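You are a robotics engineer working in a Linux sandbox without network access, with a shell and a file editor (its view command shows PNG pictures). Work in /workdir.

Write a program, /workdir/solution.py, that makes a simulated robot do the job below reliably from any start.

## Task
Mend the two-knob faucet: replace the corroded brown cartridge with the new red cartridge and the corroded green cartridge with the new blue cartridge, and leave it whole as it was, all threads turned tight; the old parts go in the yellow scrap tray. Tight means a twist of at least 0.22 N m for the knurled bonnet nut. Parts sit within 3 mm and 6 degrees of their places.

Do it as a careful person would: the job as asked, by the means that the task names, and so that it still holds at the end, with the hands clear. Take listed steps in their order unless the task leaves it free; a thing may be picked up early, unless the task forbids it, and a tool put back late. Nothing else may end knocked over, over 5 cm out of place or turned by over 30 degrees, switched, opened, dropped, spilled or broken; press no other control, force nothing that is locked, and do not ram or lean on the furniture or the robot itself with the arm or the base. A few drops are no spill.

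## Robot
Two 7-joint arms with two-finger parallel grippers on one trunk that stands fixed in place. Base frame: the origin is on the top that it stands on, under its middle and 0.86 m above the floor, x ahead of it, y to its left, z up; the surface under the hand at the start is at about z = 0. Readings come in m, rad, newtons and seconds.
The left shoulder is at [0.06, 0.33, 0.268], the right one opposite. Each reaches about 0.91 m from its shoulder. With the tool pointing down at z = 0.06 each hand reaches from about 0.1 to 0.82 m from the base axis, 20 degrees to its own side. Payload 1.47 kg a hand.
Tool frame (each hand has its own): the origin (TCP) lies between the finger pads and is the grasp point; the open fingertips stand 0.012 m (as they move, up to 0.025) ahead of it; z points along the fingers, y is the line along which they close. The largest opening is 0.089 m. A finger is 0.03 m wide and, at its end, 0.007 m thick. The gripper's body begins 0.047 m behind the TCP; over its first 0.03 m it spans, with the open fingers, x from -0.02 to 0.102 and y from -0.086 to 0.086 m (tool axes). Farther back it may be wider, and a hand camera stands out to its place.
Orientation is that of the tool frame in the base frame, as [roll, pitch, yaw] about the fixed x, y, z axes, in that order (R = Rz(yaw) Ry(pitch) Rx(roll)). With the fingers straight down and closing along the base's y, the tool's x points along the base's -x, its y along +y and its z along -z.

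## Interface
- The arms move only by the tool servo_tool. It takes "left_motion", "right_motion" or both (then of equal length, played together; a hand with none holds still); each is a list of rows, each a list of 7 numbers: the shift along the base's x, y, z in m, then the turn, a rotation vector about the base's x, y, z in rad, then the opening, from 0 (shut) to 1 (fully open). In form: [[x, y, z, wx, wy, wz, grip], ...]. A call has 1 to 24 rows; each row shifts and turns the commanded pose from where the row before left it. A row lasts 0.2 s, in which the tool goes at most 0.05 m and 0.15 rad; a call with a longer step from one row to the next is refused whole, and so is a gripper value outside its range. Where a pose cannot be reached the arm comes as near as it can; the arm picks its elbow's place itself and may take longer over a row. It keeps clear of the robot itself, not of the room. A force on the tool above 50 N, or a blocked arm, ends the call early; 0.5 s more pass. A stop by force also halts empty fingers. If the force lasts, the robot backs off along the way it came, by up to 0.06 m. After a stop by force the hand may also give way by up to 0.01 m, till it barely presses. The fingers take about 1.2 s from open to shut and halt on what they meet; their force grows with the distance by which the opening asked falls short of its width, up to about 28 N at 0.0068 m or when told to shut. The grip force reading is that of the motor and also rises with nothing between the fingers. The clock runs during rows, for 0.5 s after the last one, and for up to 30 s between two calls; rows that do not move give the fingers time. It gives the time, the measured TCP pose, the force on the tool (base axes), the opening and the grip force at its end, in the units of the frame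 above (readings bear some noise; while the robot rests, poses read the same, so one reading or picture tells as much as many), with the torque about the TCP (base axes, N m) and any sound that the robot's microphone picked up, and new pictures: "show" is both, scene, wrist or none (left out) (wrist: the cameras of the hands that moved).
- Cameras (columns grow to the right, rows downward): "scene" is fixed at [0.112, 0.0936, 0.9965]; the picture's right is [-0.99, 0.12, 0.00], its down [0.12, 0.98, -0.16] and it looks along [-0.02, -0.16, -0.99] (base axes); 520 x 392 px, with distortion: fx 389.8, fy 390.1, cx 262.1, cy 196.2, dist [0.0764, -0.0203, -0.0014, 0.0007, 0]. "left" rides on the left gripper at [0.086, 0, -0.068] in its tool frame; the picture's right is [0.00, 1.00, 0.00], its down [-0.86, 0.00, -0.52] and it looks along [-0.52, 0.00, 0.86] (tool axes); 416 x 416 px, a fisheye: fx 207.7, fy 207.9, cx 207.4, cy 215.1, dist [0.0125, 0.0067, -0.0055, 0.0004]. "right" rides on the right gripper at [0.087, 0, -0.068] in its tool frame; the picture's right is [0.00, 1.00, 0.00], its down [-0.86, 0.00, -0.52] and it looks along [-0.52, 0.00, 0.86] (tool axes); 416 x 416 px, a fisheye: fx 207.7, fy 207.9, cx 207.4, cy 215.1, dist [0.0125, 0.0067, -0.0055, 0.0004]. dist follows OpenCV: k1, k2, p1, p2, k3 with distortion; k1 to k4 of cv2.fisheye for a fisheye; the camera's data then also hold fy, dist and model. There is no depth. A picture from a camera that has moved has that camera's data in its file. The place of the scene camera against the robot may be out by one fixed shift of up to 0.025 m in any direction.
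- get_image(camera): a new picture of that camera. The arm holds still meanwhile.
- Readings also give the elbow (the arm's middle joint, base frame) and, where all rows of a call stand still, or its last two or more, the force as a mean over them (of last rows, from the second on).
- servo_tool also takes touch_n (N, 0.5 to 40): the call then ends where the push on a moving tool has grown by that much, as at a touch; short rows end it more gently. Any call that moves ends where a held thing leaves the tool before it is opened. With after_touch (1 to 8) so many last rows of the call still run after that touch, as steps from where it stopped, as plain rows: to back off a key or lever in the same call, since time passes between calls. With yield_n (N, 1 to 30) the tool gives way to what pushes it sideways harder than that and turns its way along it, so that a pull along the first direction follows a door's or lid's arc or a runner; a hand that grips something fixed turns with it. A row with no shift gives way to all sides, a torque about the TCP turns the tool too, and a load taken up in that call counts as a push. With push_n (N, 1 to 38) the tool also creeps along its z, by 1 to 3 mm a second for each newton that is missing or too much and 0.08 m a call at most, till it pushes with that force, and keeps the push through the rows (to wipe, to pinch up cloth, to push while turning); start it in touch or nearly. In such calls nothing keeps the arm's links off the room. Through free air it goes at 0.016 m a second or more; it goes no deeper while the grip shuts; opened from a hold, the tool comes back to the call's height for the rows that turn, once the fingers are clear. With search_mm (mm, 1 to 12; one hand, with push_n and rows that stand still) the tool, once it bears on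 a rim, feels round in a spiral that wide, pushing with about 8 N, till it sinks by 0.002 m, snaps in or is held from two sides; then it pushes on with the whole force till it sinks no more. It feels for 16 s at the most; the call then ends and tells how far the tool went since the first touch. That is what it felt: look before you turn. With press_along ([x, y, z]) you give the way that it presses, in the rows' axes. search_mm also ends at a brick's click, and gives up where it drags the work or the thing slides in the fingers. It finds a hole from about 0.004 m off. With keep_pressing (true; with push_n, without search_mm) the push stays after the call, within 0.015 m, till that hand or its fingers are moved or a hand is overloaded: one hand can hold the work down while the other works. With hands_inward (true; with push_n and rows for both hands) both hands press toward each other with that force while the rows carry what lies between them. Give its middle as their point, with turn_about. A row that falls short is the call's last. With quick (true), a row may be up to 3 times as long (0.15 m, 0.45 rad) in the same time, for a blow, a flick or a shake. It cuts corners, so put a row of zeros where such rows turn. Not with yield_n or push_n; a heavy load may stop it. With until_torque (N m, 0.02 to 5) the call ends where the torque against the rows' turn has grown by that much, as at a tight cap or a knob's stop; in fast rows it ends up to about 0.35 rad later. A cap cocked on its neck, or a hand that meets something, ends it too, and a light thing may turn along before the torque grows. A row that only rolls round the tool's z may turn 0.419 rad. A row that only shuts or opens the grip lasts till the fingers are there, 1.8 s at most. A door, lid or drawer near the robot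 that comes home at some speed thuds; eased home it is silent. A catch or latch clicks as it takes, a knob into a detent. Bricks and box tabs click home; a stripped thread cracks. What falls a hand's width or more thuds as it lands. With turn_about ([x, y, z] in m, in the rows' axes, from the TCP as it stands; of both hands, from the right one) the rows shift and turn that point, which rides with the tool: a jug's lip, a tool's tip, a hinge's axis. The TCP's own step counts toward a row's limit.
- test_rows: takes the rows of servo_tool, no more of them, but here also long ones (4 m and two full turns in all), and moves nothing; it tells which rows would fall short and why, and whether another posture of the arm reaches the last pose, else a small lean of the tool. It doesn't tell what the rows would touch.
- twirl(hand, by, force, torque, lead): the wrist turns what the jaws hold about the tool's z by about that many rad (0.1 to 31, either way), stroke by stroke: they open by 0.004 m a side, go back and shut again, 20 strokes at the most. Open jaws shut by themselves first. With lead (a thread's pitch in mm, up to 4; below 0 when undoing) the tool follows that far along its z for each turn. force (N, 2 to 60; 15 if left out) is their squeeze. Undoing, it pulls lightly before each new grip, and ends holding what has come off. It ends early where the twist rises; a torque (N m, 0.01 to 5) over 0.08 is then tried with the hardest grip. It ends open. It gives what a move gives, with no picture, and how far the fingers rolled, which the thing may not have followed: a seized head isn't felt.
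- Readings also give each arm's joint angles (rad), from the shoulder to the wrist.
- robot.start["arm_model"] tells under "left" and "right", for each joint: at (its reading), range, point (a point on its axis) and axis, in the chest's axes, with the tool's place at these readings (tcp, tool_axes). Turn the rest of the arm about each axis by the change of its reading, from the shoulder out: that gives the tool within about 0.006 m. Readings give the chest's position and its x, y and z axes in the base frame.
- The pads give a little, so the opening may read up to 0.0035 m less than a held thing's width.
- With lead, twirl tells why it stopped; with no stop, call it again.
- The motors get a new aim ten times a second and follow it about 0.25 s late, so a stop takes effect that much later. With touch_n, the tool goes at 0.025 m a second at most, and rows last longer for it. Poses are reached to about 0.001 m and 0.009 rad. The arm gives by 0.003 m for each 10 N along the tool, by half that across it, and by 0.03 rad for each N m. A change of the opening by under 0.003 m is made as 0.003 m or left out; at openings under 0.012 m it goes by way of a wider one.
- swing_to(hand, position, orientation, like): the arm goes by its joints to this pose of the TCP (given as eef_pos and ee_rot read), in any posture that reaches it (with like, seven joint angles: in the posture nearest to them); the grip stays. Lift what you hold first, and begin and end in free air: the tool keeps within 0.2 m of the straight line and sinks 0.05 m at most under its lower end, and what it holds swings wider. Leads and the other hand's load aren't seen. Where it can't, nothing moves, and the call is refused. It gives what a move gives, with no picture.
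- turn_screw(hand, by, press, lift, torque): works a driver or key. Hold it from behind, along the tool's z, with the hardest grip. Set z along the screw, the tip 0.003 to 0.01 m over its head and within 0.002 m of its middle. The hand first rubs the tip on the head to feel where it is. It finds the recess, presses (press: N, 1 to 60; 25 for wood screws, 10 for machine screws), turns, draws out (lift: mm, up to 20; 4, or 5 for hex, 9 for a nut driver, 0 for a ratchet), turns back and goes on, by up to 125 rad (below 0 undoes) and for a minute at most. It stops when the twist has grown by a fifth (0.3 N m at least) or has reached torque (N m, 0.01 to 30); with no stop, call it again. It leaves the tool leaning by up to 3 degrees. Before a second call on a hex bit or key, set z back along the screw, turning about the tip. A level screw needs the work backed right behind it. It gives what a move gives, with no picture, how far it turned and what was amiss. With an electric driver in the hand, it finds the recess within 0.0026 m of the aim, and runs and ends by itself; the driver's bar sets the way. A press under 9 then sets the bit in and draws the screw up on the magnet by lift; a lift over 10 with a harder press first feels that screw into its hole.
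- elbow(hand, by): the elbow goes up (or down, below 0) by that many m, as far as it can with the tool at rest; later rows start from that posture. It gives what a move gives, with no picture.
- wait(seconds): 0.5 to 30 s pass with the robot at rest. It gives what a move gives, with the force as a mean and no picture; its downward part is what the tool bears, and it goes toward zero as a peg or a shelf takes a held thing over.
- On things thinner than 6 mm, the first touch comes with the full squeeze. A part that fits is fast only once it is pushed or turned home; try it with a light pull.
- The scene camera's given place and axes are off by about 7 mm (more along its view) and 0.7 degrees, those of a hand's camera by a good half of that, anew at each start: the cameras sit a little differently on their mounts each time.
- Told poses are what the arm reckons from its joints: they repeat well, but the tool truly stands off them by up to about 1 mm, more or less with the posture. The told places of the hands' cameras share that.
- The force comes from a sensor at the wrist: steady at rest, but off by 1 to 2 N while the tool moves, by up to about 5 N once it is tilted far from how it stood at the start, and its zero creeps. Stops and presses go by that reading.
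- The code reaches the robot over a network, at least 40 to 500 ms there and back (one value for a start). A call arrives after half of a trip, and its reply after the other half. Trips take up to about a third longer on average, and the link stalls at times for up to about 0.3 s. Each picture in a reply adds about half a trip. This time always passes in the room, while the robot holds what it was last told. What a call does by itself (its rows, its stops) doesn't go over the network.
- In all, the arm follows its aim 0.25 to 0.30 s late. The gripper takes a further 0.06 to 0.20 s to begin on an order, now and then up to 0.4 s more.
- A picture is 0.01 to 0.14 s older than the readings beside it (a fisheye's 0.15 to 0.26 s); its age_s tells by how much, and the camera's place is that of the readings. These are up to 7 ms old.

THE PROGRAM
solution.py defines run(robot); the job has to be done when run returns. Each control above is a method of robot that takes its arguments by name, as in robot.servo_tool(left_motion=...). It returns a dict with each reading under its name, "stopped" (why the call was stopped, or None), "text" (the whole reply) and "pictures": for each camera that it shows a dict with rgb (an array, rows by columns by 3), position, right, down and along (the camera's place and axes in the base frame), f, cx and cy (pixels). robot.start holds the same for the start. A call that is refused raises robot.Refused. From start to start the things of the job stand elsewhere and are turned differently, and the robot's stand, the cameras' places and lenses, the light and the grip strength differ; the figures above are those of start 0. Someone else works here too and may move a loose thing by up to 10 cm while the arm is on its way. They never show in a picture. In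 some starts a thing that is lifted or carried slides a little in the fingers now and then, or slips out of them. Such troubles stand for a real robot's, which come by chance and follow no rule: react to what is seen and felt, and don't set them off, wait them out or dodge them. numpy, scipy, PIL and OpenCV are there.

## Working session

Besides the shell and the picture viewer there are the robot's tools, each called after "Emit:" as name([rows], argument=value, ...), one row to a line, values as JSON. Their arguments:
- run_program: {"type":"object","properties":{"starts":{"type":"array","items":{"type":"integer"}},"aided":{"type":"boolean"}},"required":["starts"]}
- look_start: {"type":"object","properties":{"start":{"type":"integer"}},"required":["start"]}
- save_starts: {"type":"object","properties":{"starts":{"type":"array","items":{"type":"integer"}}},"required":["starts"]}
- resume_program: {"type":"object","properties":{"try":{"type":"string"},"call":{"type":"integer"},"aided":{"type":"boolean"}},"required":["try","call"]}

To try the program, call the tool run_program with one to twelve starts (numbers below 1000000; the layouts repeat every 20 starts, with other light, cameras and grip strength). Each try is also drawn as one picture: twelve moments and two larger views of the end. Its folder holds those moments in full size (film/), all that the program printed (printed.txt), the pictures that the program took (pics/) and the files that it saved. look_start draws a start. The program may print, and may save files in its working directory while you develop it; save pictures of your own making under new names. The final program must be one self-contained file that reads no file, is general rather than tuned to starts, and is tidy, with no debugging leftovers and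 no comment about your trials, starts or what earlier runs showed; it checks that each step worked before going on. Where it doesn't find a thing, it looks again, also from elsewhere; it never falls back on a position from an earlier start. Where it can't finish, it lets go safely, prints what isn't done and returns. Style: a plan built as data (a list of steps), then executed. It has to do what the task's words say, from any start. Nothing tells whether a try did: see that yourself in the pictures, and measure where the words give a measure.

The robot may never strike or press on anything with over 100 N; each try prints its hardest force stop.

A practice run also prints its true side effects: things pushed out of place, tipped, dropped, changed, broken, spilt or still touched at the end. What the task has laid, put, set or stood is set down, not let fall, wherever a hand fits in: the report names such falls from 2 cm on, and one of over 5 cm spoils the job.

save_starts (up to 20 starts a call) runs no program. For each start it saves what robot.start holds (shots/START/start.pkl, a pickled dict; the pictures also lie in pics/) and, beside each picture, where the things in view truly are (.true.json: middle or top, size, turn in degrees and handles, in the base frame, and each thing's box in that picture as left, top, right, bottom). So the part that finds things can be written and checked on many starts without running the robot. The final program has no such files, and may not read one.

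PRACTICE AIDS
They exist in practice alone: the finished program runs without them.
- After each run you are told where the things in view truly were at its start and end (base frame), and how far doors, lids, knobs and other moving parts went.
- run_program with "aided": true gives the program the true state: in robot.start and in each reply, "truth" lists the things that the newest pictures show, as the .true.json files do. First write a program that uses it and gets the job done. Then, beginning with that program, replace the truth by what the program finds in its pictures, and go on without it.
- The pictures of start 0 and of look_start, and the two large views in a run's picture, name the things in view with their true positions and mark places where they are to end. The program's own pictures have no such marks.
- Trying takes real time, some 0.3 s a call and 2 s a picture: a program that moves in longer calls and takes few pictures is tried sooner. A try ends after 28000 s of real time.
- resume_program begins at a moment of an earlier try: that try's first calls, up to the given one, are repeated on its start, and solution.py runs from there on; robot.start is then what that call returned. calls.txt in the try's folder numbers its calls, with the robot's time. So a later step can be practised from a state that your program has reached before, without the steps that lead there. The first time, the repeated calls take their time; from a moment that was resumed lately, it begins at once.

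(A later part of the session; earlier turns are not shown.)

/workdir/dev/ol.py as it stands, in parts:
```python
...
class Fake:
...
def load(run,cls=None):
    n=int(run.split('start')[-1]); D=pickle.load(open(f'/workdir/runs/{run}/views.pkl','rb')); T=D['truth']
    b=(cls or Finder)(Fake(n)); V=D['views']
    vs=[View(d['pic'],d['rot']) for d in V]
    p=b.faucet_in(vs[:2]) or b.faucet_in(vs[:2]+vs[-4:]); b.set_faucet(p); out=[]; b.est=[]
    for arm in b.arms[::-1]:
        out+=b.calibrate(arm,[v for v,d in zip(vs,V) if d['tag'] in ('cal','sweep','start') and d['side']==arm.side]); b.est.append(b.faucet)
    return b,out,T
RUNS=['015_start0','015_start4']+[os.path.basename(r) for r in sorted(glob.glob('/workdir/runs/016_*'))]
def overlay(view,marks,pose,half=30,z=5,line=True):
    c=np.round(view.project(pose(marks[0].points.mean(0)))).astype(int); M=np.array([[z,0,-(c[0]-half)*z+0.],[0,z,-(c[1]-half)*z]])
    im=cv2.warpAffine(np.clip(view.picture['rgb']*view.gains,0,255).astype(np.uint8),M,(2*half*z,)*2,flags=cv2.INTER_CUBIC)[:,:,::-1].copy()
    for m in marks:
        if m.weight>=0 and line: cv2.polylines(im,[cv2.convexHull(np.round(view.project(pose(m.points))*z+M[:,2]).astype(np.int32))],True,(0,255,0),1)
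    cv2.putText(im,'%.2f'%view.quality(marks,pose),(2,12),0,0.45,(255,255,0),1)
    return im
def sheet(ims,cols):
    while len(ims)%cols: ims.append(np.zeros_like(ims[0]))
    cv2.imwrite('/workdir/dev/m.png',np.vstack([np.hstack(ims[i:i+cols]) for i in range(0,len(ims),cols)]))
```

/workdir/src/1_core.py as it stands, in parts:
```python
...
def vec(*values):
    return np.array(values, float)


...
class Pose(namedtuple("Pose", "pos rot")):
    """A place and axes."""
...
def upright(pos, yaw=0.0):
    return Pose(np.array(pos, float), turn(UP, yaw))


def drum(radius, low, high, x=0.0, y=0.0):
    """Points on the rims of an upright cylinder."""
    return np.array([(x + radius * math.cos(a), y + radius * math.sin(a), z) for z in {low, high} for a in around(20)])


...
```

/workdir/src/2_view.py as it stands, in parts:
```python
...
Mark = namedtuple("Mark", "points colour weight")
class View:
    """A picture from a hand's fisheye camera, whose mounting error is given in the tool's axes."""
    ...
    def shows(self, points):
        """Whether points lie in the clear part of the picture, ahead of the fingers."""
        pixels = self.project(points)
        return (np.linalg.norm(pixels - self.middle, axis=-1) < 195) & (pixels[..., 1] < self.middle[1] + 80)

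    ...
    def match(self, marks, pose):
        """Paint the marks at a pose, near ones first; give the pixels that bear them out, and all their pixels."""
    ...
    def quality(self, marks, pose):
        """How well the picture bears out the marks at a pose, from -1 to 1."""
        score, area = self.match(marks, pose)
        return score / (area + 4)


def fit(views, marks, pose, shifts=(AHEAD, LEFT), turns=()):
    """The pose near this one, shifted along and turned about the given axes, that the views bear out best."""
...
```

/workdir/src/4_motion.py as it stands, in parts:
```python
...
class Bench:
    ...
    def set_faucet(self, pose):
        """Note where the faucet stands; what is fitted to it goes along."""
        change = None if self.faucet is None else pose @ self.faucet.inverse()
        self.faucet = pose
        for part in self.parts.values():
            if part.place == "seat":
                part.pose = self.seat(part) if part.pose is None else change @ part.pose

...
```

```bash
cd /workdir; cat dev/ol.py; echo ------; cat dev/collect.py; echo ------; cat /tmp/t3.py; echo ------; cat /tmp/t4.py; echo -----; cat dev/dbg.py; cat dev/lg.sh
```

```text
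import pickle,time,json,glob,os,sys
for f in sorted(glob.glob('/workdir/src/[1-5]_*.py')): exec(compile(open(f).read(),f,'exec'))
np.set_printoptions(precision=4,suppress=True,linewidth=200,legacy='1.25')
class Fake:
    Refused=RuntimeError
    def __init__(s,n): s.start=pickle.load(open(f'/workdir/shots/{n%20}/start.pkl','rb'))
def load(run,cls=None):
    n=int(run.split('start')[-1]); D=pickle.load(open(f'/workdir/runs/{run}/views.pkl','rb')); T=D['truth']
    b=(cls or Finder)(Fake(n)); V=D['views']
    vs=[View(d['pic'],d['rot']) for d in V]
    p=b.faucet_in(vs[:2]) or b.faucet_in(vs[:2]+vs[-4:]); b.set_faucet(p); out=[]; b.est=[]
    for arm in b.arms[::-1]:
        out+=b.calibrate(arm,[v for v,d in zip(vs,V) if d['tag'] in ('cal','sweep','start') and d['side']==arm.side]); b.est.append(b.faucet)
    return b,out,T
RUNS=['015_start0','015_start4']+[os.path.basename(r) for r in sorted(glob.glob('/workdir/runs/016_*'))]

def overlay(view,marks,pose,half=30,z=5,line=True):
    c=np.round(view.project(pose(marks[0].points.mean(0)))).astype(int); M=np.array([[z,0,-(c[0]-half)*z+0.],[0,z,-(c[1]-half)*z]])
    im=cv2.warpAffine(np.clip(view.picture['rgb']*view.gains,0,255).astype(np.uint8),M,(2*half*z,)*2,flags=cv2.INTER_CUBIC)[:,:,::-1].copy()
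    for m in marks:
        if m.weight>=0 and line: cv2.polylines(im,[cv2.convexHull(np.round(view.project(pose(m.points))*z+M[:,2]).astype(np.int32))],True,(0,255,0),1)
    cv2.putText(im,'%.2f'%view.quality(marks,pose),(2,12),0,0.45,(255,255,0),1)
    return im
def sheet(ims,cols):
    while len(ims)%cols: ims.append(np.zeros_like(ims[0]))
    cv2.imwrite('/workdir/dev/m.png',np.vstack([np.hstack(ims[i:i+cols]) for i in range(0,len(ims),cols)]))
------

def pairs(view,left,right,z,spacing):
    L,R=[[view.on_level(p,z) for p,_ in view.blobs(c)] for c in (left,right)]
    return [upright(at_height((a+b)/2,0),math.atan2(b[0]-a[0],a[1]-b[1])) for a in L for b in R if abs(apart(a,b)-spacing)<0.008]
import pickle,traceback,time
LOG=open('log.txt','a',buffering=1)
def log(*a): print(*a,file=LOG)
def run(robot):
    try: job(robot)
    except Exception: traceback.print_exc(); traceback.print_exc(file=LOG)
def job(robot):
    b=Bench(robot); out=[]; T={}
    def keep(v,arm,tag):
        for t in b.readings.get('truth',[]): T[t['name']]=t
        out.append({'pic':v.picture,'rot':v.tool,'pos':arm.pos,'side':arm.side,'tag':tag}); log(tag,arm.side,b.readings['time'],np.round(arm.pos,3),np.round(arm.joints,2),round(time.process_time(),1))
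        pickle.dump({'views':out,'truth':T},open('views.pkl','wb'))
    vs=[View(robot.start['pictures'][a.side],a.rot) for a in b.arms]
    for v,a in zip(vs,b.arms): keep(v,a,'start')
    ps=[p for v in vs for p in pairs(v,'red','blue',0.122,0.102) if abs(rotvec(p.rot)[2])<0.12]
    b.set_faucet(ps[0])
    b.clutter=[b.faucet(block((0.1,0.5),(-0.7,0.7),(0.19,0.19)))]
    for arm in b.arms[::-1]:
        for y,z,yaw in [(y*-arm.sign,z,w*-arm.sign) for y,z,w in ((0,0.3,1),(-1,0.19,1),(0,0.3,-1),(1,0.19,-1),(1,0.19,0),(-1,0.19,0),(0,0.3,0))]:
            keep(b.look(b.faucet((0,y*VALVE,z)),yaw*math.pi/2,[arm]),arm,'cal')
    for x,y in ((0.42,-0.3),(0.26,-0.3),(0.26,-0.1),(0.42,-0.1),(0.42,0.1),(0.26,0.1),(0.26,0.3),(0.42,0.3)):
        v=b.look(vec(x,y+b.faucet.pos[1]*0.5,0.27)); keep(v,[a for a in b.arms if not a.resting][0],'sweep')
------
exec(open('/workdir/dev/ol.py').read())
for run in RUNS:
    t0=time.time(); b,views,T=load(run); F=vec(*T['faucet body']['centre'])
    print(run,'faucet err',[np.round((p.pos-F)[:2]*1000,1) for p in b.est],[round(rotvec(p.rot)[2],3) for p in b.est],'gains',[np.round(a.camera_gains,2) for a in b.arms],'cam',np.round(b.arms[0].camera_error*1000,1),round(time.time()-t0,1))
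    for name,tn,h in (('red cartridge','new red cartridge',0.03),('blue cartridge','new blue cartridge',0.03),('tray','yellow scrap tray',0.011)):
        t0=time.time(); part=b.parts[name]; ps=sorted([(support(views,part.kind.marks,p),i,p) for i,p in enumerate(b.poses_for(part,views))],reverse=True)
        if not ps: print('   ',name,'NONE'); continue
        q,_,p=ps[0]; t=T.get(tn,{'centre':[0,0,0]})
        print('   ',name,'q %.2f'%q,'err',np.round((p((0,0,h))-t['centre'])*1000,1),'tilt %.0f'%math.degrees(p.tilt),t.get('tilt'),'head %.0f'%math.degrees(math.atan2(p.rot[1,2],p.rot[0,2]) if p.tilt>0.1 else rotvec(p.rot)[2]),t.get('yaw'),'others',[round(x[0],2) for x in ps[1:]],round(time.time()-t0,1))
------
exec(open('/workdir/dev/ol.py').read())
ims=[]
for run in RUNS:
    t0=time.time(); b,views,T=load(run); F=vec(*T['faucet body']['centre'])
    r=[]
    for v in views:
        for bel,pt in b.sightings(v): r.append((pt-F*[1,1,0]-bel)[:2]*1000)
    print(run,'faucet err',[np.round((p.pos-F)[:2]*1000,1) for p in b.est],[round(rotvec(p.rot)[2],3) for p in b.est],'cam',np.round(b.arms[0].camera_error*1000,1),np.round(b.arms[1].camera_error*1000,1),len(r),np.round(np.median(np.abs(r),0),2))
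    for name in ('red cartridge','blue cartridge'):
        t=T['new '+name]
        if t['tilt']==0 and len(ims)<24:
            p=upright(vec(*t['centre'])-[0,0,0.03]); part=b.parts[name]
            for v in sorted([v for v in views if v.shows(p.pos)],key=lambda v:np.linalg.norm(v.origin-p.pos))[:3]: ims.append(overlay(v,part.kind.marks,p,26,5))
sheet(ims,6)
-----

import pickle, time, traceback
np.set_printoptions(precision=4, suppress=True, linewidth=200)
LOG=open('log.txt','a',buffering=1)
def log(*a): print(*a,file=LOG)
def say(a, tag=''):
    l=a.readings; h=a.side
    log(tag,h[0],'t',l['time'],a.pos,'e',np.round((a.aim-a.pos)*1000,1),'j7 %.2f'%a.joints[6],'F',a.force,'T',a.torque,'g',a.gap,(l['stopped'] or '')[11:70],[x for x in l['text'].split('\n') if not x.startswith(('left_','right_','chest','time','stopped','taken','stops so')) and 'joints allow' not in x] or '')
TRUTH={}
def tr(readings,*ks):
    for v in readings.get('truth',[]):
        TRUTH[v['name']]=v
        if any(k in v['name'] for k in ks): log('   ',v['name'],v.get('centre'),v.get('yaw'),v.get('tilt'),v.get('foot_top_z'))
NS=[0]
def snap(a,tag,*ks):
    p=a.picture(); tr(a.readings,*ks); NS[0]+=1
    pickle.dump({'pic':p,'pos':a.pos,'rot':a.rot,'gap':a.gap,'side':a.side,'truth':a.readings.get('truth')},open(f's{NS[0]:03d}_{tag}.pkl','wb'))
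    return p

def boot(robot,n):
    rd=dict(robot.start)
    if 'arm_model' not in rd:
        st=pickle.load(open(f'/workdir/shots/{n}/start.pkl','rb')); rd['arm_model']=st['arm_model']
    tr(rd); return rd
def C(n): return vec(*TRUTH[n]['centre'])
def held(a,tag,name):
    snap(a,tag)
    c=[v for v in a.readings['truth'] if v['name']==name]
    if c:
        v=min(c,key=lambda v:np.linalg.norm(vec(*v['centre'])-a.pos))
        log('HELD',tag,name,np.round(a.rot.T@(vec(*v['centre'])-a.pos)*1000,1),'tilt',v['tilt'],'yaw',v['yaw'],'gap',a.gap, 'z',v['centre'][2])
    else: log('HELD',tag,name,'not seen',a.gap)
def run(robot):
    try: job(robot)
    except Exception: traceback.print_exc()
#!/bin/bash
cut -c1-${W:-230} "$1" | sed -e 's/ \([rl]\) t \([0-9]*\)[.0-9]* / \1\2 /; s/  */ /g; s/e \[0. 0. 0.\] //; s/row [0-9]* ([a-z]* hand): //; s/the force on the tool changed.*/TOUCH/; s/\[ /[/g; s/ \]/]/g'
```

```bash
cd /workdir; cat dev/exp10.py; echo -----; cat dev/exp7.py; ls runs
```

```text
def settle(a,p,r=None,n=2):
    r=a.aim_rot if r is None else r
    a.move(p,r)
    for i in range(n):
        e=p-a.pos
        if np.linalg.norm(e[:2])<0.0005: break
        a.play([[*(0.7*e),0,0,0,a.opening]])
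def job(robot):
    global T0
    rd=boot(robot,15)
    a=Arm(robot,rd,'right'); a.opening=0.05/FULL_GAP
    G=vec(0.315+0.022,-0.399,0); name='chrome spout cover'
    p=vec(0.3,0,0.24); a.swing(p,DOWN,a.chain.posture(p,DOWN)); log(a.joints); say(a); a.move(at_height(G,0.2),DOWN); log(a.joints); snap(a,'c','cover')
    settle(a,at_height(G,0.091),DOWN); a.jaws(0); held(a,'grip',name)
    a.move(at_height(G,0.22)); B=vec(0.336-0.012,-0.03,0); a.move(at_height(B,0.22))
    for off in [(0,0,0),(1.5,0,0),(0,-2,0),(0,0,2),(-2,2,-2),(3,0,0),(0,0,0)]:
        log('====',off); r=down(math.radians(-0.7+off[2]))
        settle(a,at_height(B+vec(*off)/1000,0.21),r); held(a,'over',name)
        a.shift(vec(0,0,-0.08),touch_n=2.5); say(a,'touch')
        for i in range(3):
            if a.pos[2]<0.138: break
            a.play([[0]*7]*3,push_n=8,search_mm=3); say(a,'search')
        held(a,'on',name)
        if NS[0]<16:
            a.shift(vec(0,0,0.21-a.pos[2]),step=0.008); say(a,'up')
    a.jaws(0.045); a.move(at_height(a.aim,0.21),DOWN); snap(a,'covered','cover','body','new red')
    name='red faucet knob'; K=vec(0.236,0.06,0); r=down(-math.pi/2)
    a.swing(at_height(K,0.23),r,a.chain.posture(at_height(K,0.23),r)); log(a.joints); a.move(at_height(K,0.21),r,gap=0.056); a.move(at_height(K,0.1)); snap(a,'k','red f'); K=at_height(C(name),0)
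    settle(a,at_height(K,0.0405)); a.jaws(0); held(a,'grip',name)
    a.move(at_height(K,0.17)); B=vec(0.336,0.021,0); a.move(at_height(vec(0.336,0.06,0),0.17)); 
    for off in [(2,0,0),(0,-2,0),(-2,2,0),(0,0,0)]:
        log('====',off)
        settle(a,at_height(B+vec(*off)/1000,0.146),r); held(a,'over',name)
        a.shift(vec(0,0,-0.035),touch_n=2.5); say(a,'touch')
        if a.pos[2]>0.128: a.play([[0]*7]*3,push_n=8,search_mm=3); say(a,'search')
        held(a,'on',name)
        if off!=(0,0,0): a.shift(vec(0,0,0.15-a.pos[2]),step=0.004,yield_n=1.5); say(a,'up')
    for i in range(3):
        a.play([[0]*7]*8,push_n=(15,28,36)[i],yield_n=1.5); say(a,'push')
    a.resume(); a.shift(vec(0,0,0.002)); say(a,'relax'); a.shift(vec(0,0,0.003)); say(a,'tug'); a.shift(vec(0,0,0.002)); say(a,'tug')
    a.jaws(0.056); a.move(at_height(a.aim,0.2)); snap(a,'done','red f','body','cover')
-----
def C(n): return vec(*TRUTH[n]['centre'])
def go(a,p,r,gap=None):
    a.swing(p,r,a.chain.posture(p,r))
def held(a,tag,name):
    snap(a,tag)
    c=[v for v in a.readings['truth'] if v['name']==name]
    if c:
        v=min(c,key=lambda v:np.linalg.norm(vec(*v['centre'])-a.pos))
        log('HELD',tag,name,np.round(a.rot.T@(vec(*v['centre'])-a.pos)*1000,1),'tilt',v['tilt'],'yaw',v['yaw'],'gap',a.gap)
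    else: log('HELD',tag,name,'not seen',a.gap)
def setdown(a,p,z,gap,name):
    r=a.aim_rot
    a.path([(at_height(p,a.aim[2]),r),(at_height(p,z+0.015),r)]); say(a,'over'); held(a,'preset',name)
    a.shift(vec(0,0,-0.03),touch_n=2.5); say(a,'set')
    pose=(a.pos,a.rot)
    a.jaws(gap); a.move(at_height(a.aim,0.17)); snap(a,'parked',name)
    return pose
def stroke_start(a,p,j7):
    r=turn(a.chain.forward(a.joints)[3][6],j7-a.joints[6])@a.aim_rot
    n=math.ceil(abs(j7-a.joints[6])/0.41)
    ax=-UP if a.side=='right' else UP
    a.play([[0,0,0,*(ax*(j7-a.joints[6])/n),a.opening]]*n)
def run(robot):
    try: job(robot)
    except Exception: traceback.print_exc()
def job(robot):
    t0=time.time()
    rd=dict(robot.start); tr(rd)
    L,R=Arm(robot,rd,'left'),Arm(robot,rd,'right')
    names={'left':'red faucet knob','right':'blue faucet knob'}
    kn={s:C(n) for s,n in names.items()}
    F=at_height((kn['left']+kn['right'])/2,0)
    park={}
    for W,H in ((R,L),(L,R)):
        s=1 if H is L else -1
        Rw=down(s*math.pi/2); Rh=turn((1,0,0),-s*0.45)@down(-s*math.pi/2)
        ph=at_height(kn[H.side]+vec(0,s*(0 if H is L else 0.004),0),0.122 if H is L else 0.089)-Rh@vec(0.015,0,0.025)
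        go(H,ph+vec(0,s*0.05,0.1),Rh); go(W,at_height(kn[W.side],0.21)+vec(0,-s*0.03,0),Rw)
        H.move(ph+vec(0,0,0.035),Rh,gap=0.0 if H is L else 0.022)
        H.move(ph+vec(0,0,0.006),Rh)
        W.move(at_height(kn[W.side],0.17),Rw,gap=0.056); snap(W,'knob')
        W.move(at_height(kn[W.side],0.118),Rw); say(W)
        H.shift(vec(0,0,-0.02),touch_n=3); say(H,'touch')
        H.play([[0]*6+[H.opening]]*6,push_n=25,keep_pressing=True,press_along=[0,0,-1]); say(H,'press')
        W.jaws(0); say(W,'shut'); held(W,'grip',names[W.side])
        for i in range(6):
            W.shift(vec(0,0,0.005),step=0.0025); say(W,'pull'); log('     H',H.force,H.pos)
        W.move(at_height(W.aim,0.16)); say(W,'up')
        H.resume(); H.path([(H.aim+vec(0,s*0.005,0.04),Rh),(H.aim+vec(0,s*0.2,0.12),Rh)]); say(H,'left')
        held(W,'up',names[W.side])
        park[W.side]=setdown(W,F+vec(-0.1,0.0 if W is R else 0.09,0),0.041,0.056,names[W.side])
        W.move(vec(0.3,-s*0.25,0.25))
    go(L,vec(0.3,0.45,0.33),DOWN)
    a=R
    go(a,at_height(F+vec(-0.012,0,0),0.22),DOWN); snap(a,'cover','cover','body')
    F=at_height(C('chrome spout cover')+vec(0.034,0,0),0)
    a.move(at_height(F+vec(-0.012,0,0),0.135),DOWN,gap=0.045); a.jaws(0); say(a,'cover grip'); held(a,'grip','chrome spout cover')
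    a.shift(vec(0,0,0.085),step=0.015); held(a,'up','chrome spout cover')
    park['cover']=setdown(a,F+vec(0.0,-0.37,0),0.091,0.045,'chrome spout cover')
    a.move(at_height(a.aim,0.2))
    for k,(s,old,new) in enumerate(((1,'corroded brown cartridge','new red cartridge'),(-1,'corroded green cartridge','new blue cartridge'))):
        go(a,at_height(F+vec(0.03,s*0.051,0),0.17),DOWN); snap(a,'body','body','nut','corr')
        B=at_height(C(old),0)
        a.path([(at_height(B,0.14),DOWN),(at_height(B,0.091),DOWN)],gap=0.05); snap(a,'nut')
        tot=0
        for i in range(7):
            stroke_start(a,B,2.8); a.move(at_height(B,0.091+tot*0.00024)); a.jaws(0); say(a,'nut grip')
            if i==0:
                for j in range(5):
                    a.play([[0,0,0,0,0,0.04,0]]); say(a,'  break')
            for j in range(3):
                try: a.play([[0,0,0.00015,0,0,0.4,0]]*4 if j else [[0,0,0.00015,0,0,0.4,0]]*5)
                except robot.Refused as e: log('refused',e); a.play([[0,0,0,0,0,0.4,0]]*4)
                say(a,'  turn')
            tot+=5.2+0.2*(i==0)
            z0=a.pos[2]; a.shift(vec(0,0,0.003)); say(a,'  tug')
            if a.force[2]>-2.5: break
            a.jaws(0.05)
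        log('TURNED',tot)
        a.move(at_height(a.aim,0.16),step=0.015); held(a,'up','knurled bonnet nut')
        stroke_start(a,B,-1.5)
        pn=setdown(a,F+vec(-0.1,-0.07,0),0.04,0.055,'knurled bonnet nut')
        go(a,at_height(B,0.17),DOWN); a.move(at_height(B,0.107),DOWN,gap=0.035); a.jaws(0); say(a,'old grip'); held(a,'grip',old)
        for j in range(3): a.shift(vec(0,0,0.008),step=0.004); say(a,'pull')
        a.move(at_height(a.aim,0.18)); held(a,'up',old)
        setdown(a,C('yellow scrap tray')+vec(0.02*s,-0.015,0),0.071,0.035,old)
        c=C(new); go(a,at_height(c+vec(0.04,0,0),0.17),DOWN); snap(a,'new','new'); c=C(new)
        a.path([(at_height(c,0.13),DOWN),(c+vec(0,0,0.025),DOWN)],gap=0.04); snap(a,'pre',new); a.jaws(0); say(a,'new grip'); held(a,'grip',new)
        a.move(at_height(a.aim,0.18)); held(a,'up',new)
        off=vec(0.002,0.0,0)*k
        a.path([(at_height(B+off,0.18),DOWN),(at_height(B+off,0.14),DOWN)]); held(a,'over',new); say(a,'over')
        a.shift(vec(0,0,-0.04),touch_n=3); say(a,'insert')
        a.play([[0]*7]*3,push_n=10,search_mm=4); say(a,'search')
        a.jaws(0.035); a.move(at_height(a.aim,0.17)); snap(a,'inserted',new,'body')
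        a.path([(at_height(pn[0],0.17),pn[1]),(at_height(pn[0],0.08),pn[1])],gap=0.055); snap(a,'nutpark','nut')
        a.move(pn[0]); a.jaws(0); say(a,'nut regrip'); held(a,'grip','knurled bonnet nut')
        a.move(at_height(a.aim,0.16)); stroke_start(a,B,-2.8)
        a.move(at_height(B,0.16)); held(a,'over','knurled bonnet nut'); a.move(at_height(B,0.125))
        a.shift(vec(0,0,-0.04),touch_n=3); say(a,'nut on')
        a.play([[0]*7]*3,push_n=5,search_mm=3); say(a,'search'); snap(a,'nuton','nut')
        done=False; tot=0
        for i in range(8):
            for j in range(4):
                fast=tot<14
                a.play([[0,0,-0.0001,0,0,-0.35,0]]*4 if fast else [[0,0,-0.00002,0,0,-0.07,0]]*20,until_torque=0.15); say(a,'  screw %.1f'%tot); tot+=1.4
                if rd['stopped']: done=True; break
            if done: break
            a.jaws(0.05); z=a.pos[2]; snap(a,'screwing','nut'); stroke_start(a,B,-2.8); a.move(at_height(B,z)); a.jaws(0); say(a,'regrip')
        for j in range(12):
            a.play([[0,0,0,0,0,-0.015,0]]); say(a,'  tighten')
            if abs(a.torque[2])>0.32: break
        a.jaws(0.05); a.move(at_height(a.aim,0.18)); snap(a,'tight','nut','body')
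    pc=park['cover']; go(a,at_height(pc[0],0.2),pc[1]); snap(a,'coverpark','cover')
    a.move(*pc,gap=0.045); a.jaws(0); held(a,'grip','chrome spout cover')
    a.move(at_height(a.aim,0.22)); F=at_height(C('faucet body'),0); Rc=down(math.radians(TRUTH['faucet body']['yaw']+90))
    a.move(at_height(F+vec(-0.012,0,0),0.22),Rc); held(a,'over','chrome spout cover')
    a.shift(vec(0,0,-0.1),touch_n=3); say(a,'cover on')
    a.play([[0]*7]*3,push_n=8,search_mm=4); say(a,'search')
    a.jaws(0.045); a.move(at_height(a.aim,0.21)); snap(a,'covered','cover','body','new')
    for W,new in ((R,'new blue cartridge'),(L,'new red cartridge')):
        p,r=park[W.side]; go(W,at_height(p,0.2),r); W.move(at_height(p,0.1),gap=0.056); snap(W,'knobpark','knob')
        W.move(p); W.jaws(0); held(W,'grip',names[W.side]); W.move(at_height(W.aim,0.18))
        B=C(new); W.move(at_height(B,0.18)); held(W,'over',names[W.side]); W.move(at_height(B,0.148))
        W.shift(vec(0,0,-0.035),touch_n=4); say(W,'knob on')
        W.play([[0]*7]*3,push_n=30,search_mm=4); say(W,'search')
        W.shift(vec(0,0,0.004)); say(W,'tug')
        W.jaws(0.056); W.move(at_height(W.aim,0.2)); snap(W,'done','knob','body')
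        W.move(vec(0.3,0.4 if W is L else -0.35,0.3))
    print('real',time.time()-t0)
002_start14
003_start0
004_start0
005_start0
006_start0
007_start0
008_start1
008_start2
008_start3
008_start6
009_start11
009_start15
009_start26
009_start28
009_start6
009_start8
010_start15
011_start15
012_start15
013_start15
014_start0
015_start0
015_start4
016_start21
016_start22
016_start25
016_start27
016_start29
016_start32
016_start34
016_start36
016_start37
016_start39
017_start25
```

View /workdir/start0/pics/000_scene.png

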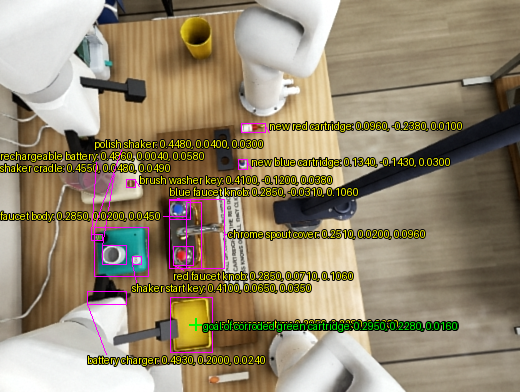

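```bash
cd /workdir; cat dev/vw.py; cat dev/mont.py; python3 - <<'E'
import json,glob
for n in range(20):
    T={}
    for f in glob.glob(f'shots/{n}/pics/*.true.json')+glob.glob(f'shots/{n}/*.true.json'):
        d=json.load(open(f))
        for t in (d if isinstance(d,list) else d.get('things',d.get('truth',[]))): T[t['name']]=t
    F=T.get('faucet body',T.get('chrome spout cover'))
    def s(k):
        t=T.get(k)
        return None if not t else ([round(x,3) for x in t['centre']],t.get('tilt'),t.get('yaw'))
    print(n,'F',s('faucet body'),'R',s('new red cartridge'),'B',s('new blue cartridge'),'T',s('yellow scrap tray'))
E
```

```text
import sys,pickle,numpy as np,cv2
# vw.py out cols scale file idx,idx.. [file idx..]
out,cols,scale=sys.argv[1],int(sys.argv[2]),float(sys.argv[3]); a=sys.argv[4:]; ims=[]
for f,idx in zip(a[::2],a[1::2]):
    V=pickle.load(open(f,'rb'))['views']
    for i in ([int(k) for k in idx.split(',')] if '-' not in idx[1:] else range(*map(int,idx.split('-')))):
        im=cv2.resize(np.ascontiguousarray(V[i]['pic']['rgb'][:,:,::-1]),None,fx=scale,fy=scale,interpolation=cv2.INTER_CUBIC)
        cv2.putText(im,f"{f.split('/')[-2][4:]} {i} {V[i]['tag']}",(3,12),0,0.45,(0,255,0),1); ims.append(im)
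while len(ims)%cols: ims.append(np.zeros_like(ims[0]))
cv2.imwrite(out,np.vstack([np.hstack(ims[i:i+cols]) for i in range(0,len(ims),cols)]))
import sys, cv2, numpy as np
# usage: mont.py out cols scale [crop x0,y0,x1,y1] files...
out, cols, sc = sys.argv[1], int(sys.argv[2]), float(sys.argv[3]); a = sys.argv[4:]
crop=None
if a[0].count(',')==3: crop=[int(x) for x in a[0].split(',')]; a=a[1:]
ims=[]
for f in a:
    im=cv2.imread(f)
    if crop: im=im[crop[1]:crop[3],crop[0]:crop[2]]
    im=cv2.resize(im,None,fx=sc,fy=sc,interpolation=cv2.INTER_CUBIC if sc>1 else cv2.INTER_AREA)
    cv2.putText(im,f.split('/')[-1][:-4],(3,12),0,0.4,(0,255,0),1)
    ims.append(im)
H=max(i.shape[0] for i in ims); W=max(i.shape[1] for i in ims)
rows=(len(ims)+cols-1)//cols
M=np.zeros((H*rows,W*cols,3),np.uint8)
for k,i in enumerate(ims): M[k//cols*H:k//cols*H+i.shape[0],k%cols*W:k%cols*W+i.shape[1]]=i
cv2.imwrite(out,M)
0 F ([0.285, 0.02, 0.045], 0, -90.0) R ([0.096, -0.238, 0.01], 90, -89.0) B ([0.134, -0.143, 0.03], 0, 150.0) T ([0.295, 0.228, 0.023], 0, -90.0)
1 F ([0.335, 0.07, 0.045], 0, -90.0) R ([0.185, -0.2, 0.03], 0, -44.0) B ([0.147, -0.135, 0.01], 90, 90.0) T ([0.345, 0.278, 0.023], 0, -90.0)
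2 F ([0.285, 0.07, 0.045], 0, -90.0) R ([0.223, -0.198, 0.042], 0, 151.0) B ([0.13, -0.163, 0.03], 0, 102.0) T ([0.259, 0.217, 0.023], 0, -7.0)
3 F ([0.335, 0.12, 0.045], 0, -90.0) R ([0.378, -0.005, 0.042], 0, 17.0) B ([0.183, 0.038, 0.03], 0, 153.0) T ([0.345, 0.328, 0.023], 0, -90.0)
4 F ([0.335, -0.03, 0.045], 0, -90.0) R ([0.423, -0.151, 0.026], 50, -87.0) B ([0.149, -0.223, 0.01], 90, -89.0) T ([0.345, 0.178, 0.023], 0, -90.0)
5 F None R ([0.243, -0.296, 0.01], 90, 8.0) B ([0.22, -0.14, 0.042], 0, -144.0) T None
6 F ([0.335, -0.03, 0.045], 0, -90.0) R ([0.266, -0.179, 0.042], 0, 45.0) B ([0.342, -0.227, 0.042], 0, -171.0) T ([0.345, 0.178, 0.023], 0, -90.0)
7 F None R ([0.1, -0.076, 0.01], 90, 86.0) B ([0.372, -0.193, 0.026], 51, 107.0) T None
8 F ([0.335, -0.03, 0.045], 0, -90.0) R ([0.27, -0.218, 0.042], 0, 121.0) B ([0.307, -0.145, 0.042], 0, 18.0) T ([0.345, 0.178, 0.023], 0, -90.0)
9 F ([0.335, 0.02, 0.045], 0, -90.0) R ([0.21, 0.012, 0.042], 0, 24.0) B ([0.155, -0.059, 0.01], 90, -94.0) T ([0.345, 0.228, 0.023], 0, -90.0)
10 F ([0.335, 0.12, 0.045], 0, -90.0) R ([0.185, 0.026, 0.03], 0, -158.0) B ([0.297, 0.001, 0.042], 0, -91.0) T None
11 F ([0.335, -0.03, 0.045], 0, -90.0) R ([0.223, -0.162, 0.042], 0, 10.0) B ([0.297, -0.147, 0.042], 0, -152.0) T ([0.345, 0.178, 0.023], 0, -90.0)
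12 F ([0.335, 0.02, 0.045], 0, -90.0) R ([0.152, -0.081, 0.01], 90, 89.0) B ([0.268, -0.113, 0.042], 0, 142.0) T ([0.345, 0.228, 0.023], 0, -90.0)
13 F ([0.335, -0.03, 0.045], 0, -90.0) R ([0.306, -0.247, 0.042], 0, -84.0) B ([0.199, -0.141, 0.042], 0, 99.0) T ([0.345, 0.178, 0.023], 0, -90.0)
14 F None R ([0.341, -0.051, 0.042], 0, 24.0) B ([0.279, -0.176, 0.042], 0, -36.0) T None
15 F ([0.335, -0.03, 0.045], 0, -90.0) R ([0.265, -0.215, 0.042], 0, 146.0) B ([0.227, -0.163, 0.042], 0, 18.0) T ([0.345, 0.178, 0.023], 0, -90.0)
16 F ([0.285, 0.07, 0.045], 0, -90.0) R ([0.098, -0.141, 0.01], 90, -91.0) B ([0.247, -0.102, 0.042], 0, -78.0) T ([0.295, 0.278, 0.023], 0, -90.0)
17 F None R ([0.134, -0.009, 0.03], 0, 24.0) B ([0.307, -0.136, 0.042], 0, -127.0) T ([0.295, 0.278, 0.023], 0, -90.0)
18 F None R ([0.132, -0.112, 0.03], 0, 80.0) B ([0.334, -0.144, 0.042], 0, 7.0) T ([0.295, 0.178, 0.023], 0, -90.0)
19 F ([0.285, 0.02, 0.045], 0, -90.0) R ([0.232, -0.183, 0.042], 0, 150.0) B ([0.356, -0.031, 0.03], 0, -156.0) T ([0.295, 0.228, 0.023], 0, -90.0)
```

```bash
cd /workdir; grep -l twirl dev/*.py; grep -n twirl dev/*.py | cut -c1-220; grep -c twirl runs/*/calls.txt | grep -v ':0'; for f in $(grep -l twirl runs/*/calls.txt); do grep -B1 twirl $f | head -12; done
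```

```text
dev/exp4.py
dev/exp4.py:13:        r=g.note(robot.twirl(hand=h, by=-3.14, force=30, lead=-2)); g.say(h,'twirl'); print(sorted(r.keys()) if i==0 else '')
runs/006_start0/calls.txt:7
runs/007_start0/calls.txt:7
77 102.6 s get_image
78 131.0 s twirl
79 131.2 s get_image
80 150.9 s twirl
81 151.1 s get_image
82 170.9 s twirl
83 171.1 s get_image
84 201.6 s twirl
85 201.8 s get_image
86 232.2 s twirl
87 232.4 s get_image
88 262.6 s twirl
77 102.6 s get_image
78 131.0 s twirl
79 131.2 s get_image
80 150.9 s twirl
81 151.1 s get_image
82 170.9 s twirl
83 171.1 s get_image
84 201.6 s twirl
85 201.8 s get_image
86 232.2 s twirl
87 232.4 s get_image
88 262.6 s twirl
```

```bash
cd /workdir; ls runs/00[2-7]*; for d in runs/00[2-7]*; do echo == $d; grep -i -A1 -E "twirl|rolled|strokes" $d/printed.txt | cut -c1-420 | head -14; done
```

```text
runs/002_start14:
pics

runs/003_start0:
calls.txt
film
film.png
pics
printed.txt
snap001_a.pkl
snap002_b.pkl
snap003_c.pkl
snap004_d.pkl
snap005_e.pkl
snap006_f.pkl
snap007_g.pkl
snap008_h.pkl
snap009_i.pkl
snap010_s.pkl
solution.py

runs/004_start0:
calls.txt
film
film.png
pics
printed.txt
snap001_blue_held.pkl
snap002_blue_up.pkl
snap003_blue_set.pkl
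snap004_red_held.pkl
snap005_red_up.pkl
snap006_red_set.pkl
snap007_cover.pkl
snap008_cover.pkl
solution.py

runs/005_start0:
calls.txt
film
film.png
pics
printed.txt
snap001_cover_held.pkl
snap002_cover_up.pkl
snap003_cover_set.pkl
snap004_body.pkl
snap005_body.pkl
snap006_body.pkl
snap007_side.pkl
solution.py

runs/006_start0:
calls.txt
film
film.png
pics
printed.txt
snap001_nut.pkl
snap002_nut.pkl
snap003_nut.pkl
snap004_nut.pkl
snap005_nut.pkl
snap006_nut.pkl
snap007_nut.pkl
snap008_nut.pkl
solution.py

runs/007_start0:
calls.txt
film
film.png
pics
printed.txt
snap001_nut_up.pkl
snap002_nut_set.pkl
snap003_old.pkl
snap004_old_up.pkl
snap005_bore.pkl
snap006_tray.pkl
snap007_bore.pkl
snap008_new.pkl
snap009_new.pkl
snap010_new.pkl
solution.py
== runs/002_start14
== runs/003_start0
== runs/004_start0
== runs/005_start0
== runs/006_start0
twirl t 131.0 [0.2822, -0.0345, 0.092] [3.139, 0.002, -3.135] F [0.1, -0.6, -0.1] T [0.09, 0.01, 0.0] gap 0.0544 0.2 stop  ['fingers rolled: -3.142', 'strokes: 3']
['chest axes', 'chest position', 'fingers rolled', 'left_ee_rot', 'left_eef_pos', 'left_elbow', 'left_finger_gap', 'left_ft_torque', 'left_gripper_force', 'left_joint angles', 'left_mean force', 'left_wrist_force', 'pictures', 'right_ee_rot', 'right_eef_pos', 'right_elbow', 'right_finger_gap', 'right_ft_torque', 'right_gripper_force', 'right_joint angles', 'right_mean force', 'right_wrist_force', 'stopped', 'strokes'
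    knurled bonnet nut [0.284, 0.067, 0.075] -91.0 0 [0.066, 0.083]
--
twirl t 150.9 [0.282, -0.0344, 0.0931] [3.138, -0.002, -3.131] F [0.3, -0.7, -0.1] T [0.09, 0.04, 0.0] gap 0.0558 0.1 stop  ['fingers rolled: -3.142', 'strokes: 2']

--
twirl t 170.9 [0.2823, -0.0344, 0.0938] [-3.14, -0.009, -3.133] F [0.1, -0.6, 0.2] T [0.1, 0.01, 0.0] gap 0.0551 0.0 stop  ['fingers rolled: -3.142', 'strokes: 2']

--
twirl t 201.6 [0.2819, -0.0343, 0.0943] [-3.131, -0.007, -3.129] F [0.3, -0.6, 0.1] T [0.1, 0.03, 0.0] gap 0.0551 0.0 stop  ['fingers rolled: -3.142', 'strokes: 3']

--
twirl t 232.2 [0.282, -0.0341, 0.0943] [-3.129, -0.003, -3.131] F [0.2, -0.1, 0.1] T [0.02, 0.02, 0.0] gap 0.0551 0.0 stop  ['fingers rolled: -3.142', 'strokes: 3']
== runs/007_start0grep: runs/002_start14/printed.txt: No such file or directory
```

```bash
cd /workdir; cat > /tmp/t5.py <<'E'
exec(open('/workdir/dev/ol.py').read())
import pickle
ALL={}
for run in RUNS:
    b,views,T=load(run)
    ALL[run]=dict(faucet=tuple(b.faucet),views=[(v.picture,v.tool,) for v in views],err=[(a.camera_error,a.camera_gains) for a in b.arms],T=T,n=len(views),
       sides=[0 if np.allclose(v.gains,b.arms[0].camera_gains) else 1 for v in views])
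pickle.dump(ALL,open('/workdir/dev/all.pkl','wb'))
E
time python3 /tmp/t5.py
cat >> dev/ol.py <<'E'
_ALL=None
def quick(run,cls=None):
    global _ALL
    if _ALL is None: _ALL=pickle.load(open('/workdir/dev/all.pkl','rb'))
    D=_ALL[run]; b=(cls or Finder)(Fake(int(run.split('start')[-1]))); b.set_faucet(Pose(*D['faucet']))
    for a,(e,g) in zip(b.arms,D['err']): a.camera_error,a.camera_gains=e,g
    return b,[View(p,t,*D['err'][s]) for (p,t),s in zip(D['views'],D['sides'])],D['T']
E
cat > /tmp/t6.py <<'E'
exec(open('/workdir/dev/ol.py').read())
ims=[]
for run in RUNS[:8]:
    b,views,T=quick(run)
    for name in ('red cartridge','blue cartridge'):
        t=T['new '+name]
        if t['tilt']==0 and len(ims)<24:
            p=upright(vec(*t['centre'])-[0,0,0.03]); part=b.parts[name]
            for v in sorted([v for v in views if v.shows(p.pos)],key=lambda v:np.linalg.norm(v.origin-p.pos))[:6:2]: ims.append(overlay(v,part.kind.marks,p,26,5,line=False))
sheet(ims,6)
E
python3 /tmp/t6.py
```

```text
real	0m13.501s
user	0m11.572s
sys	0m0.804s
```

View /workdir/dev/m.png

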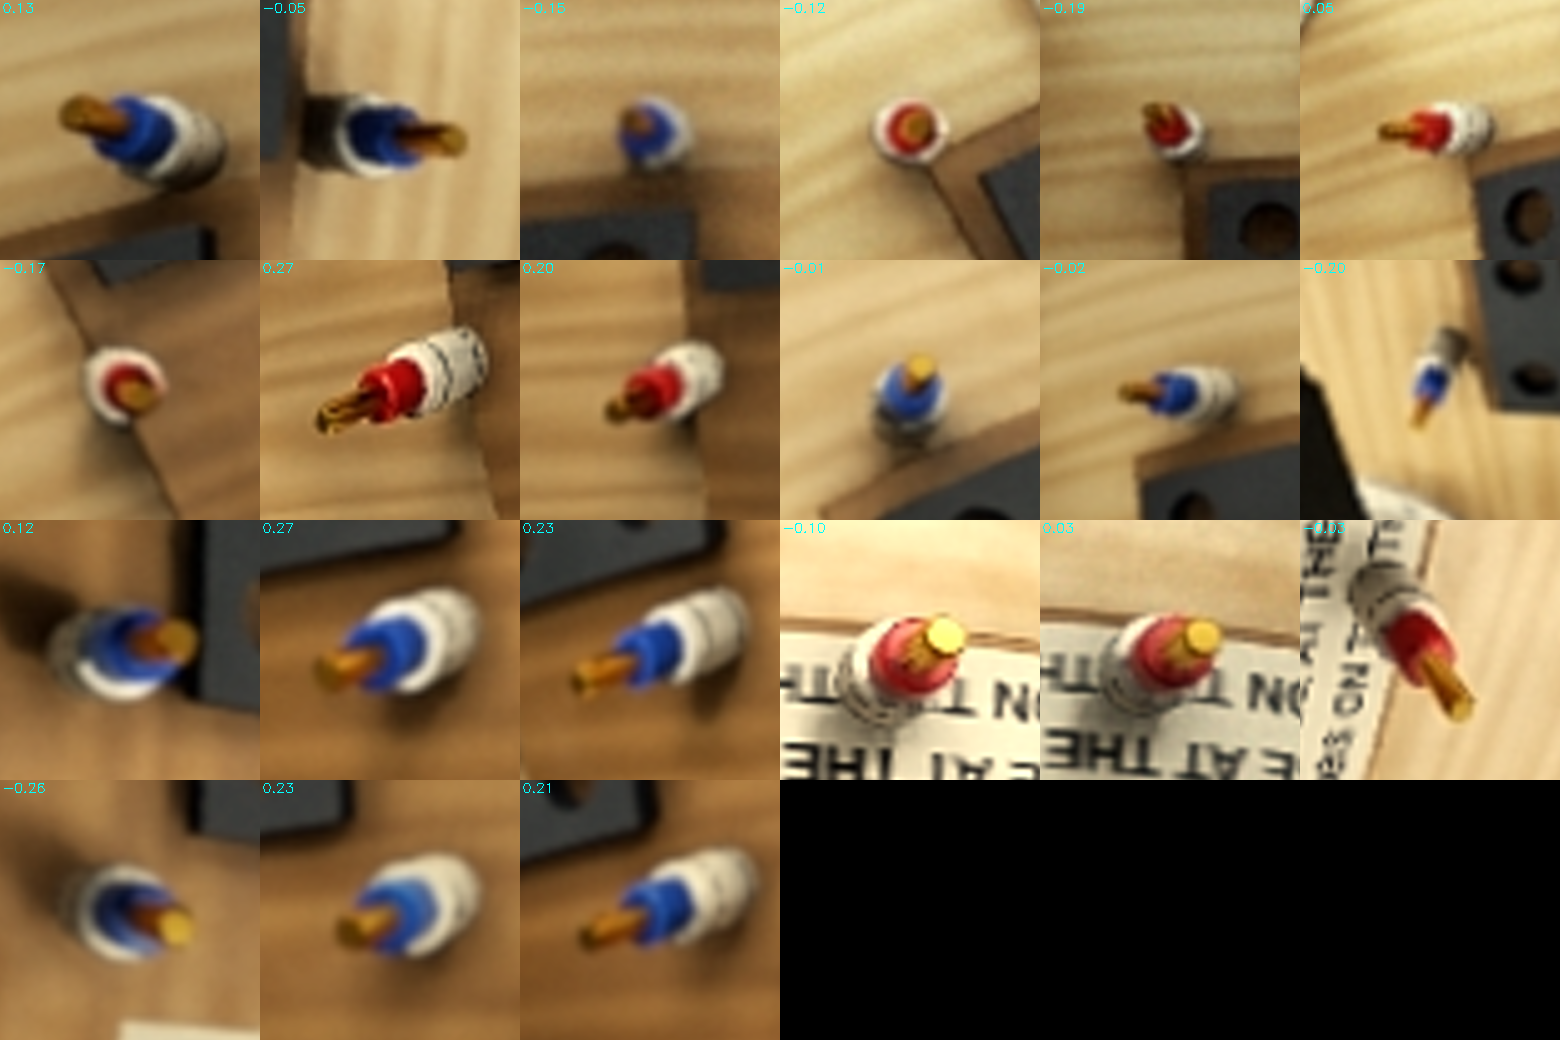

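```bash
cd /workdir; cat > /tmp/t7.py <<'E'
exec(open('/workdir/dev/ol.py').read())
inst=[]
for run in RUNS:
    b,views,T=quick(run)
    for col in ('red','blue'):
        t=T[f'new {col} cartridge']
        if t['tilt']==0:
            p=upright(vec(*t['centre'])-[0,0,0.03])
            vs=sorted([v for v in views if v.shows(p.pos)],key=lambda v:np.linalg.norm(v.origin-p.pos))[:6]
            inst.append([col,p,vs])
def marks(col,d):
    r,lo,hi,rs,rb=d
    return [Mark(drum(r,lo,hi),col,1),Mark(drum(rb,0,lo),col,0),Mark(drum(rs,hi,0.06),col,0)]
d=vec(0.0075,0.027,0.042,0.004,0.01)
for it in range(2):
    for i in inst: 
        q=fit(i[2],marks(i[0],d),i[1]); 
        if it==0: print(np.round((q.pos-i[1].pos)[:2]*1000,1),end=' ')
        i[1]=q
    f=lambda x:-sum(v.match(marks(c,x/1000),p)[0] for c,p,vs in inst for v in vs)
    r=minimize(f,d*1000,method='Nelder-Mead',options={'initial_simplex':np.vstack([d*1000,d*1000+np.eye(5)*0.7]),'xatol':0.05,'fatol':1,'maxfev':150})
    d=r.x/1000; print('\n',r.x,r.fun,f(vec(7.5,27,42,4,10)))
for c,p,vs in inst: print(c,[round(v.quality(marks(c,d),p),2) for v in vs])
E
time python3 /tmp/t7.py
```

```text
[-0.4 -0.8] [-0.5 -1.4] [ 0.5 -0.5] [ 0.3 -0.2] [-0.5 -0. ] [1.7 0.4] [ 1.  -0.4] [0.2 0.3] [-0.   0.1] [0.5 0.2] [0.6 0.8] [-0.3  0.6] [ 0.  -0.1] [ 0.3 -0.2] 
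 [ 6.574  26.8326 40.7737  3.7379 11.3194] -4113.9443645477295 -3429.3969485759735

 [ 6.5718 27.1562 40.7587  3.6821 11.3431] -4146.104053020477 -3396.763521194458
blue [0.72, 0.54, 0.31, 0.41, 0.29, 0.31]
red [0.26, 0.67, 0.45, 0.59, 0.63, 0.66]
red [0.22, 0.82, 0.9, 0.74, 0.78, 0.53]
blue [0.52, 0.42, 0.51, 0.69, 0.12, 0.28]
blue [0.7, 0.51, 0.71, 0.64, 0.71, 0.54]
red [0.64, 0.78, 0.69, 0.7, 0.77, 0.72]
blue [-0.0, 0.6, 0.58, 0.68, 0.7, 0.7]
red [0.77, 0.79, -0.94, -0.91, -0.77, -0.88]
blue [0.61, 0.65, 0.7, 0.72, 0.72, 0.79]
blue [0.52, 0.57, 0.84, 0.6, 0.79, 0.68]
red [0.67, 0.66, 0.8, 0.73, 0.59, 0.46]
blue [0.83, 0.61, 0.89, 0.69, 0.63, 0.52]
red [0.91, 0.87, 0.91, 0.82, 0.59, 0.75]
blue [0.65, 0.57, 0.11, -0.3, 0.15, 0.11]
real	0m10.195s
user	0m9.675s
sys	0m0.132s
```

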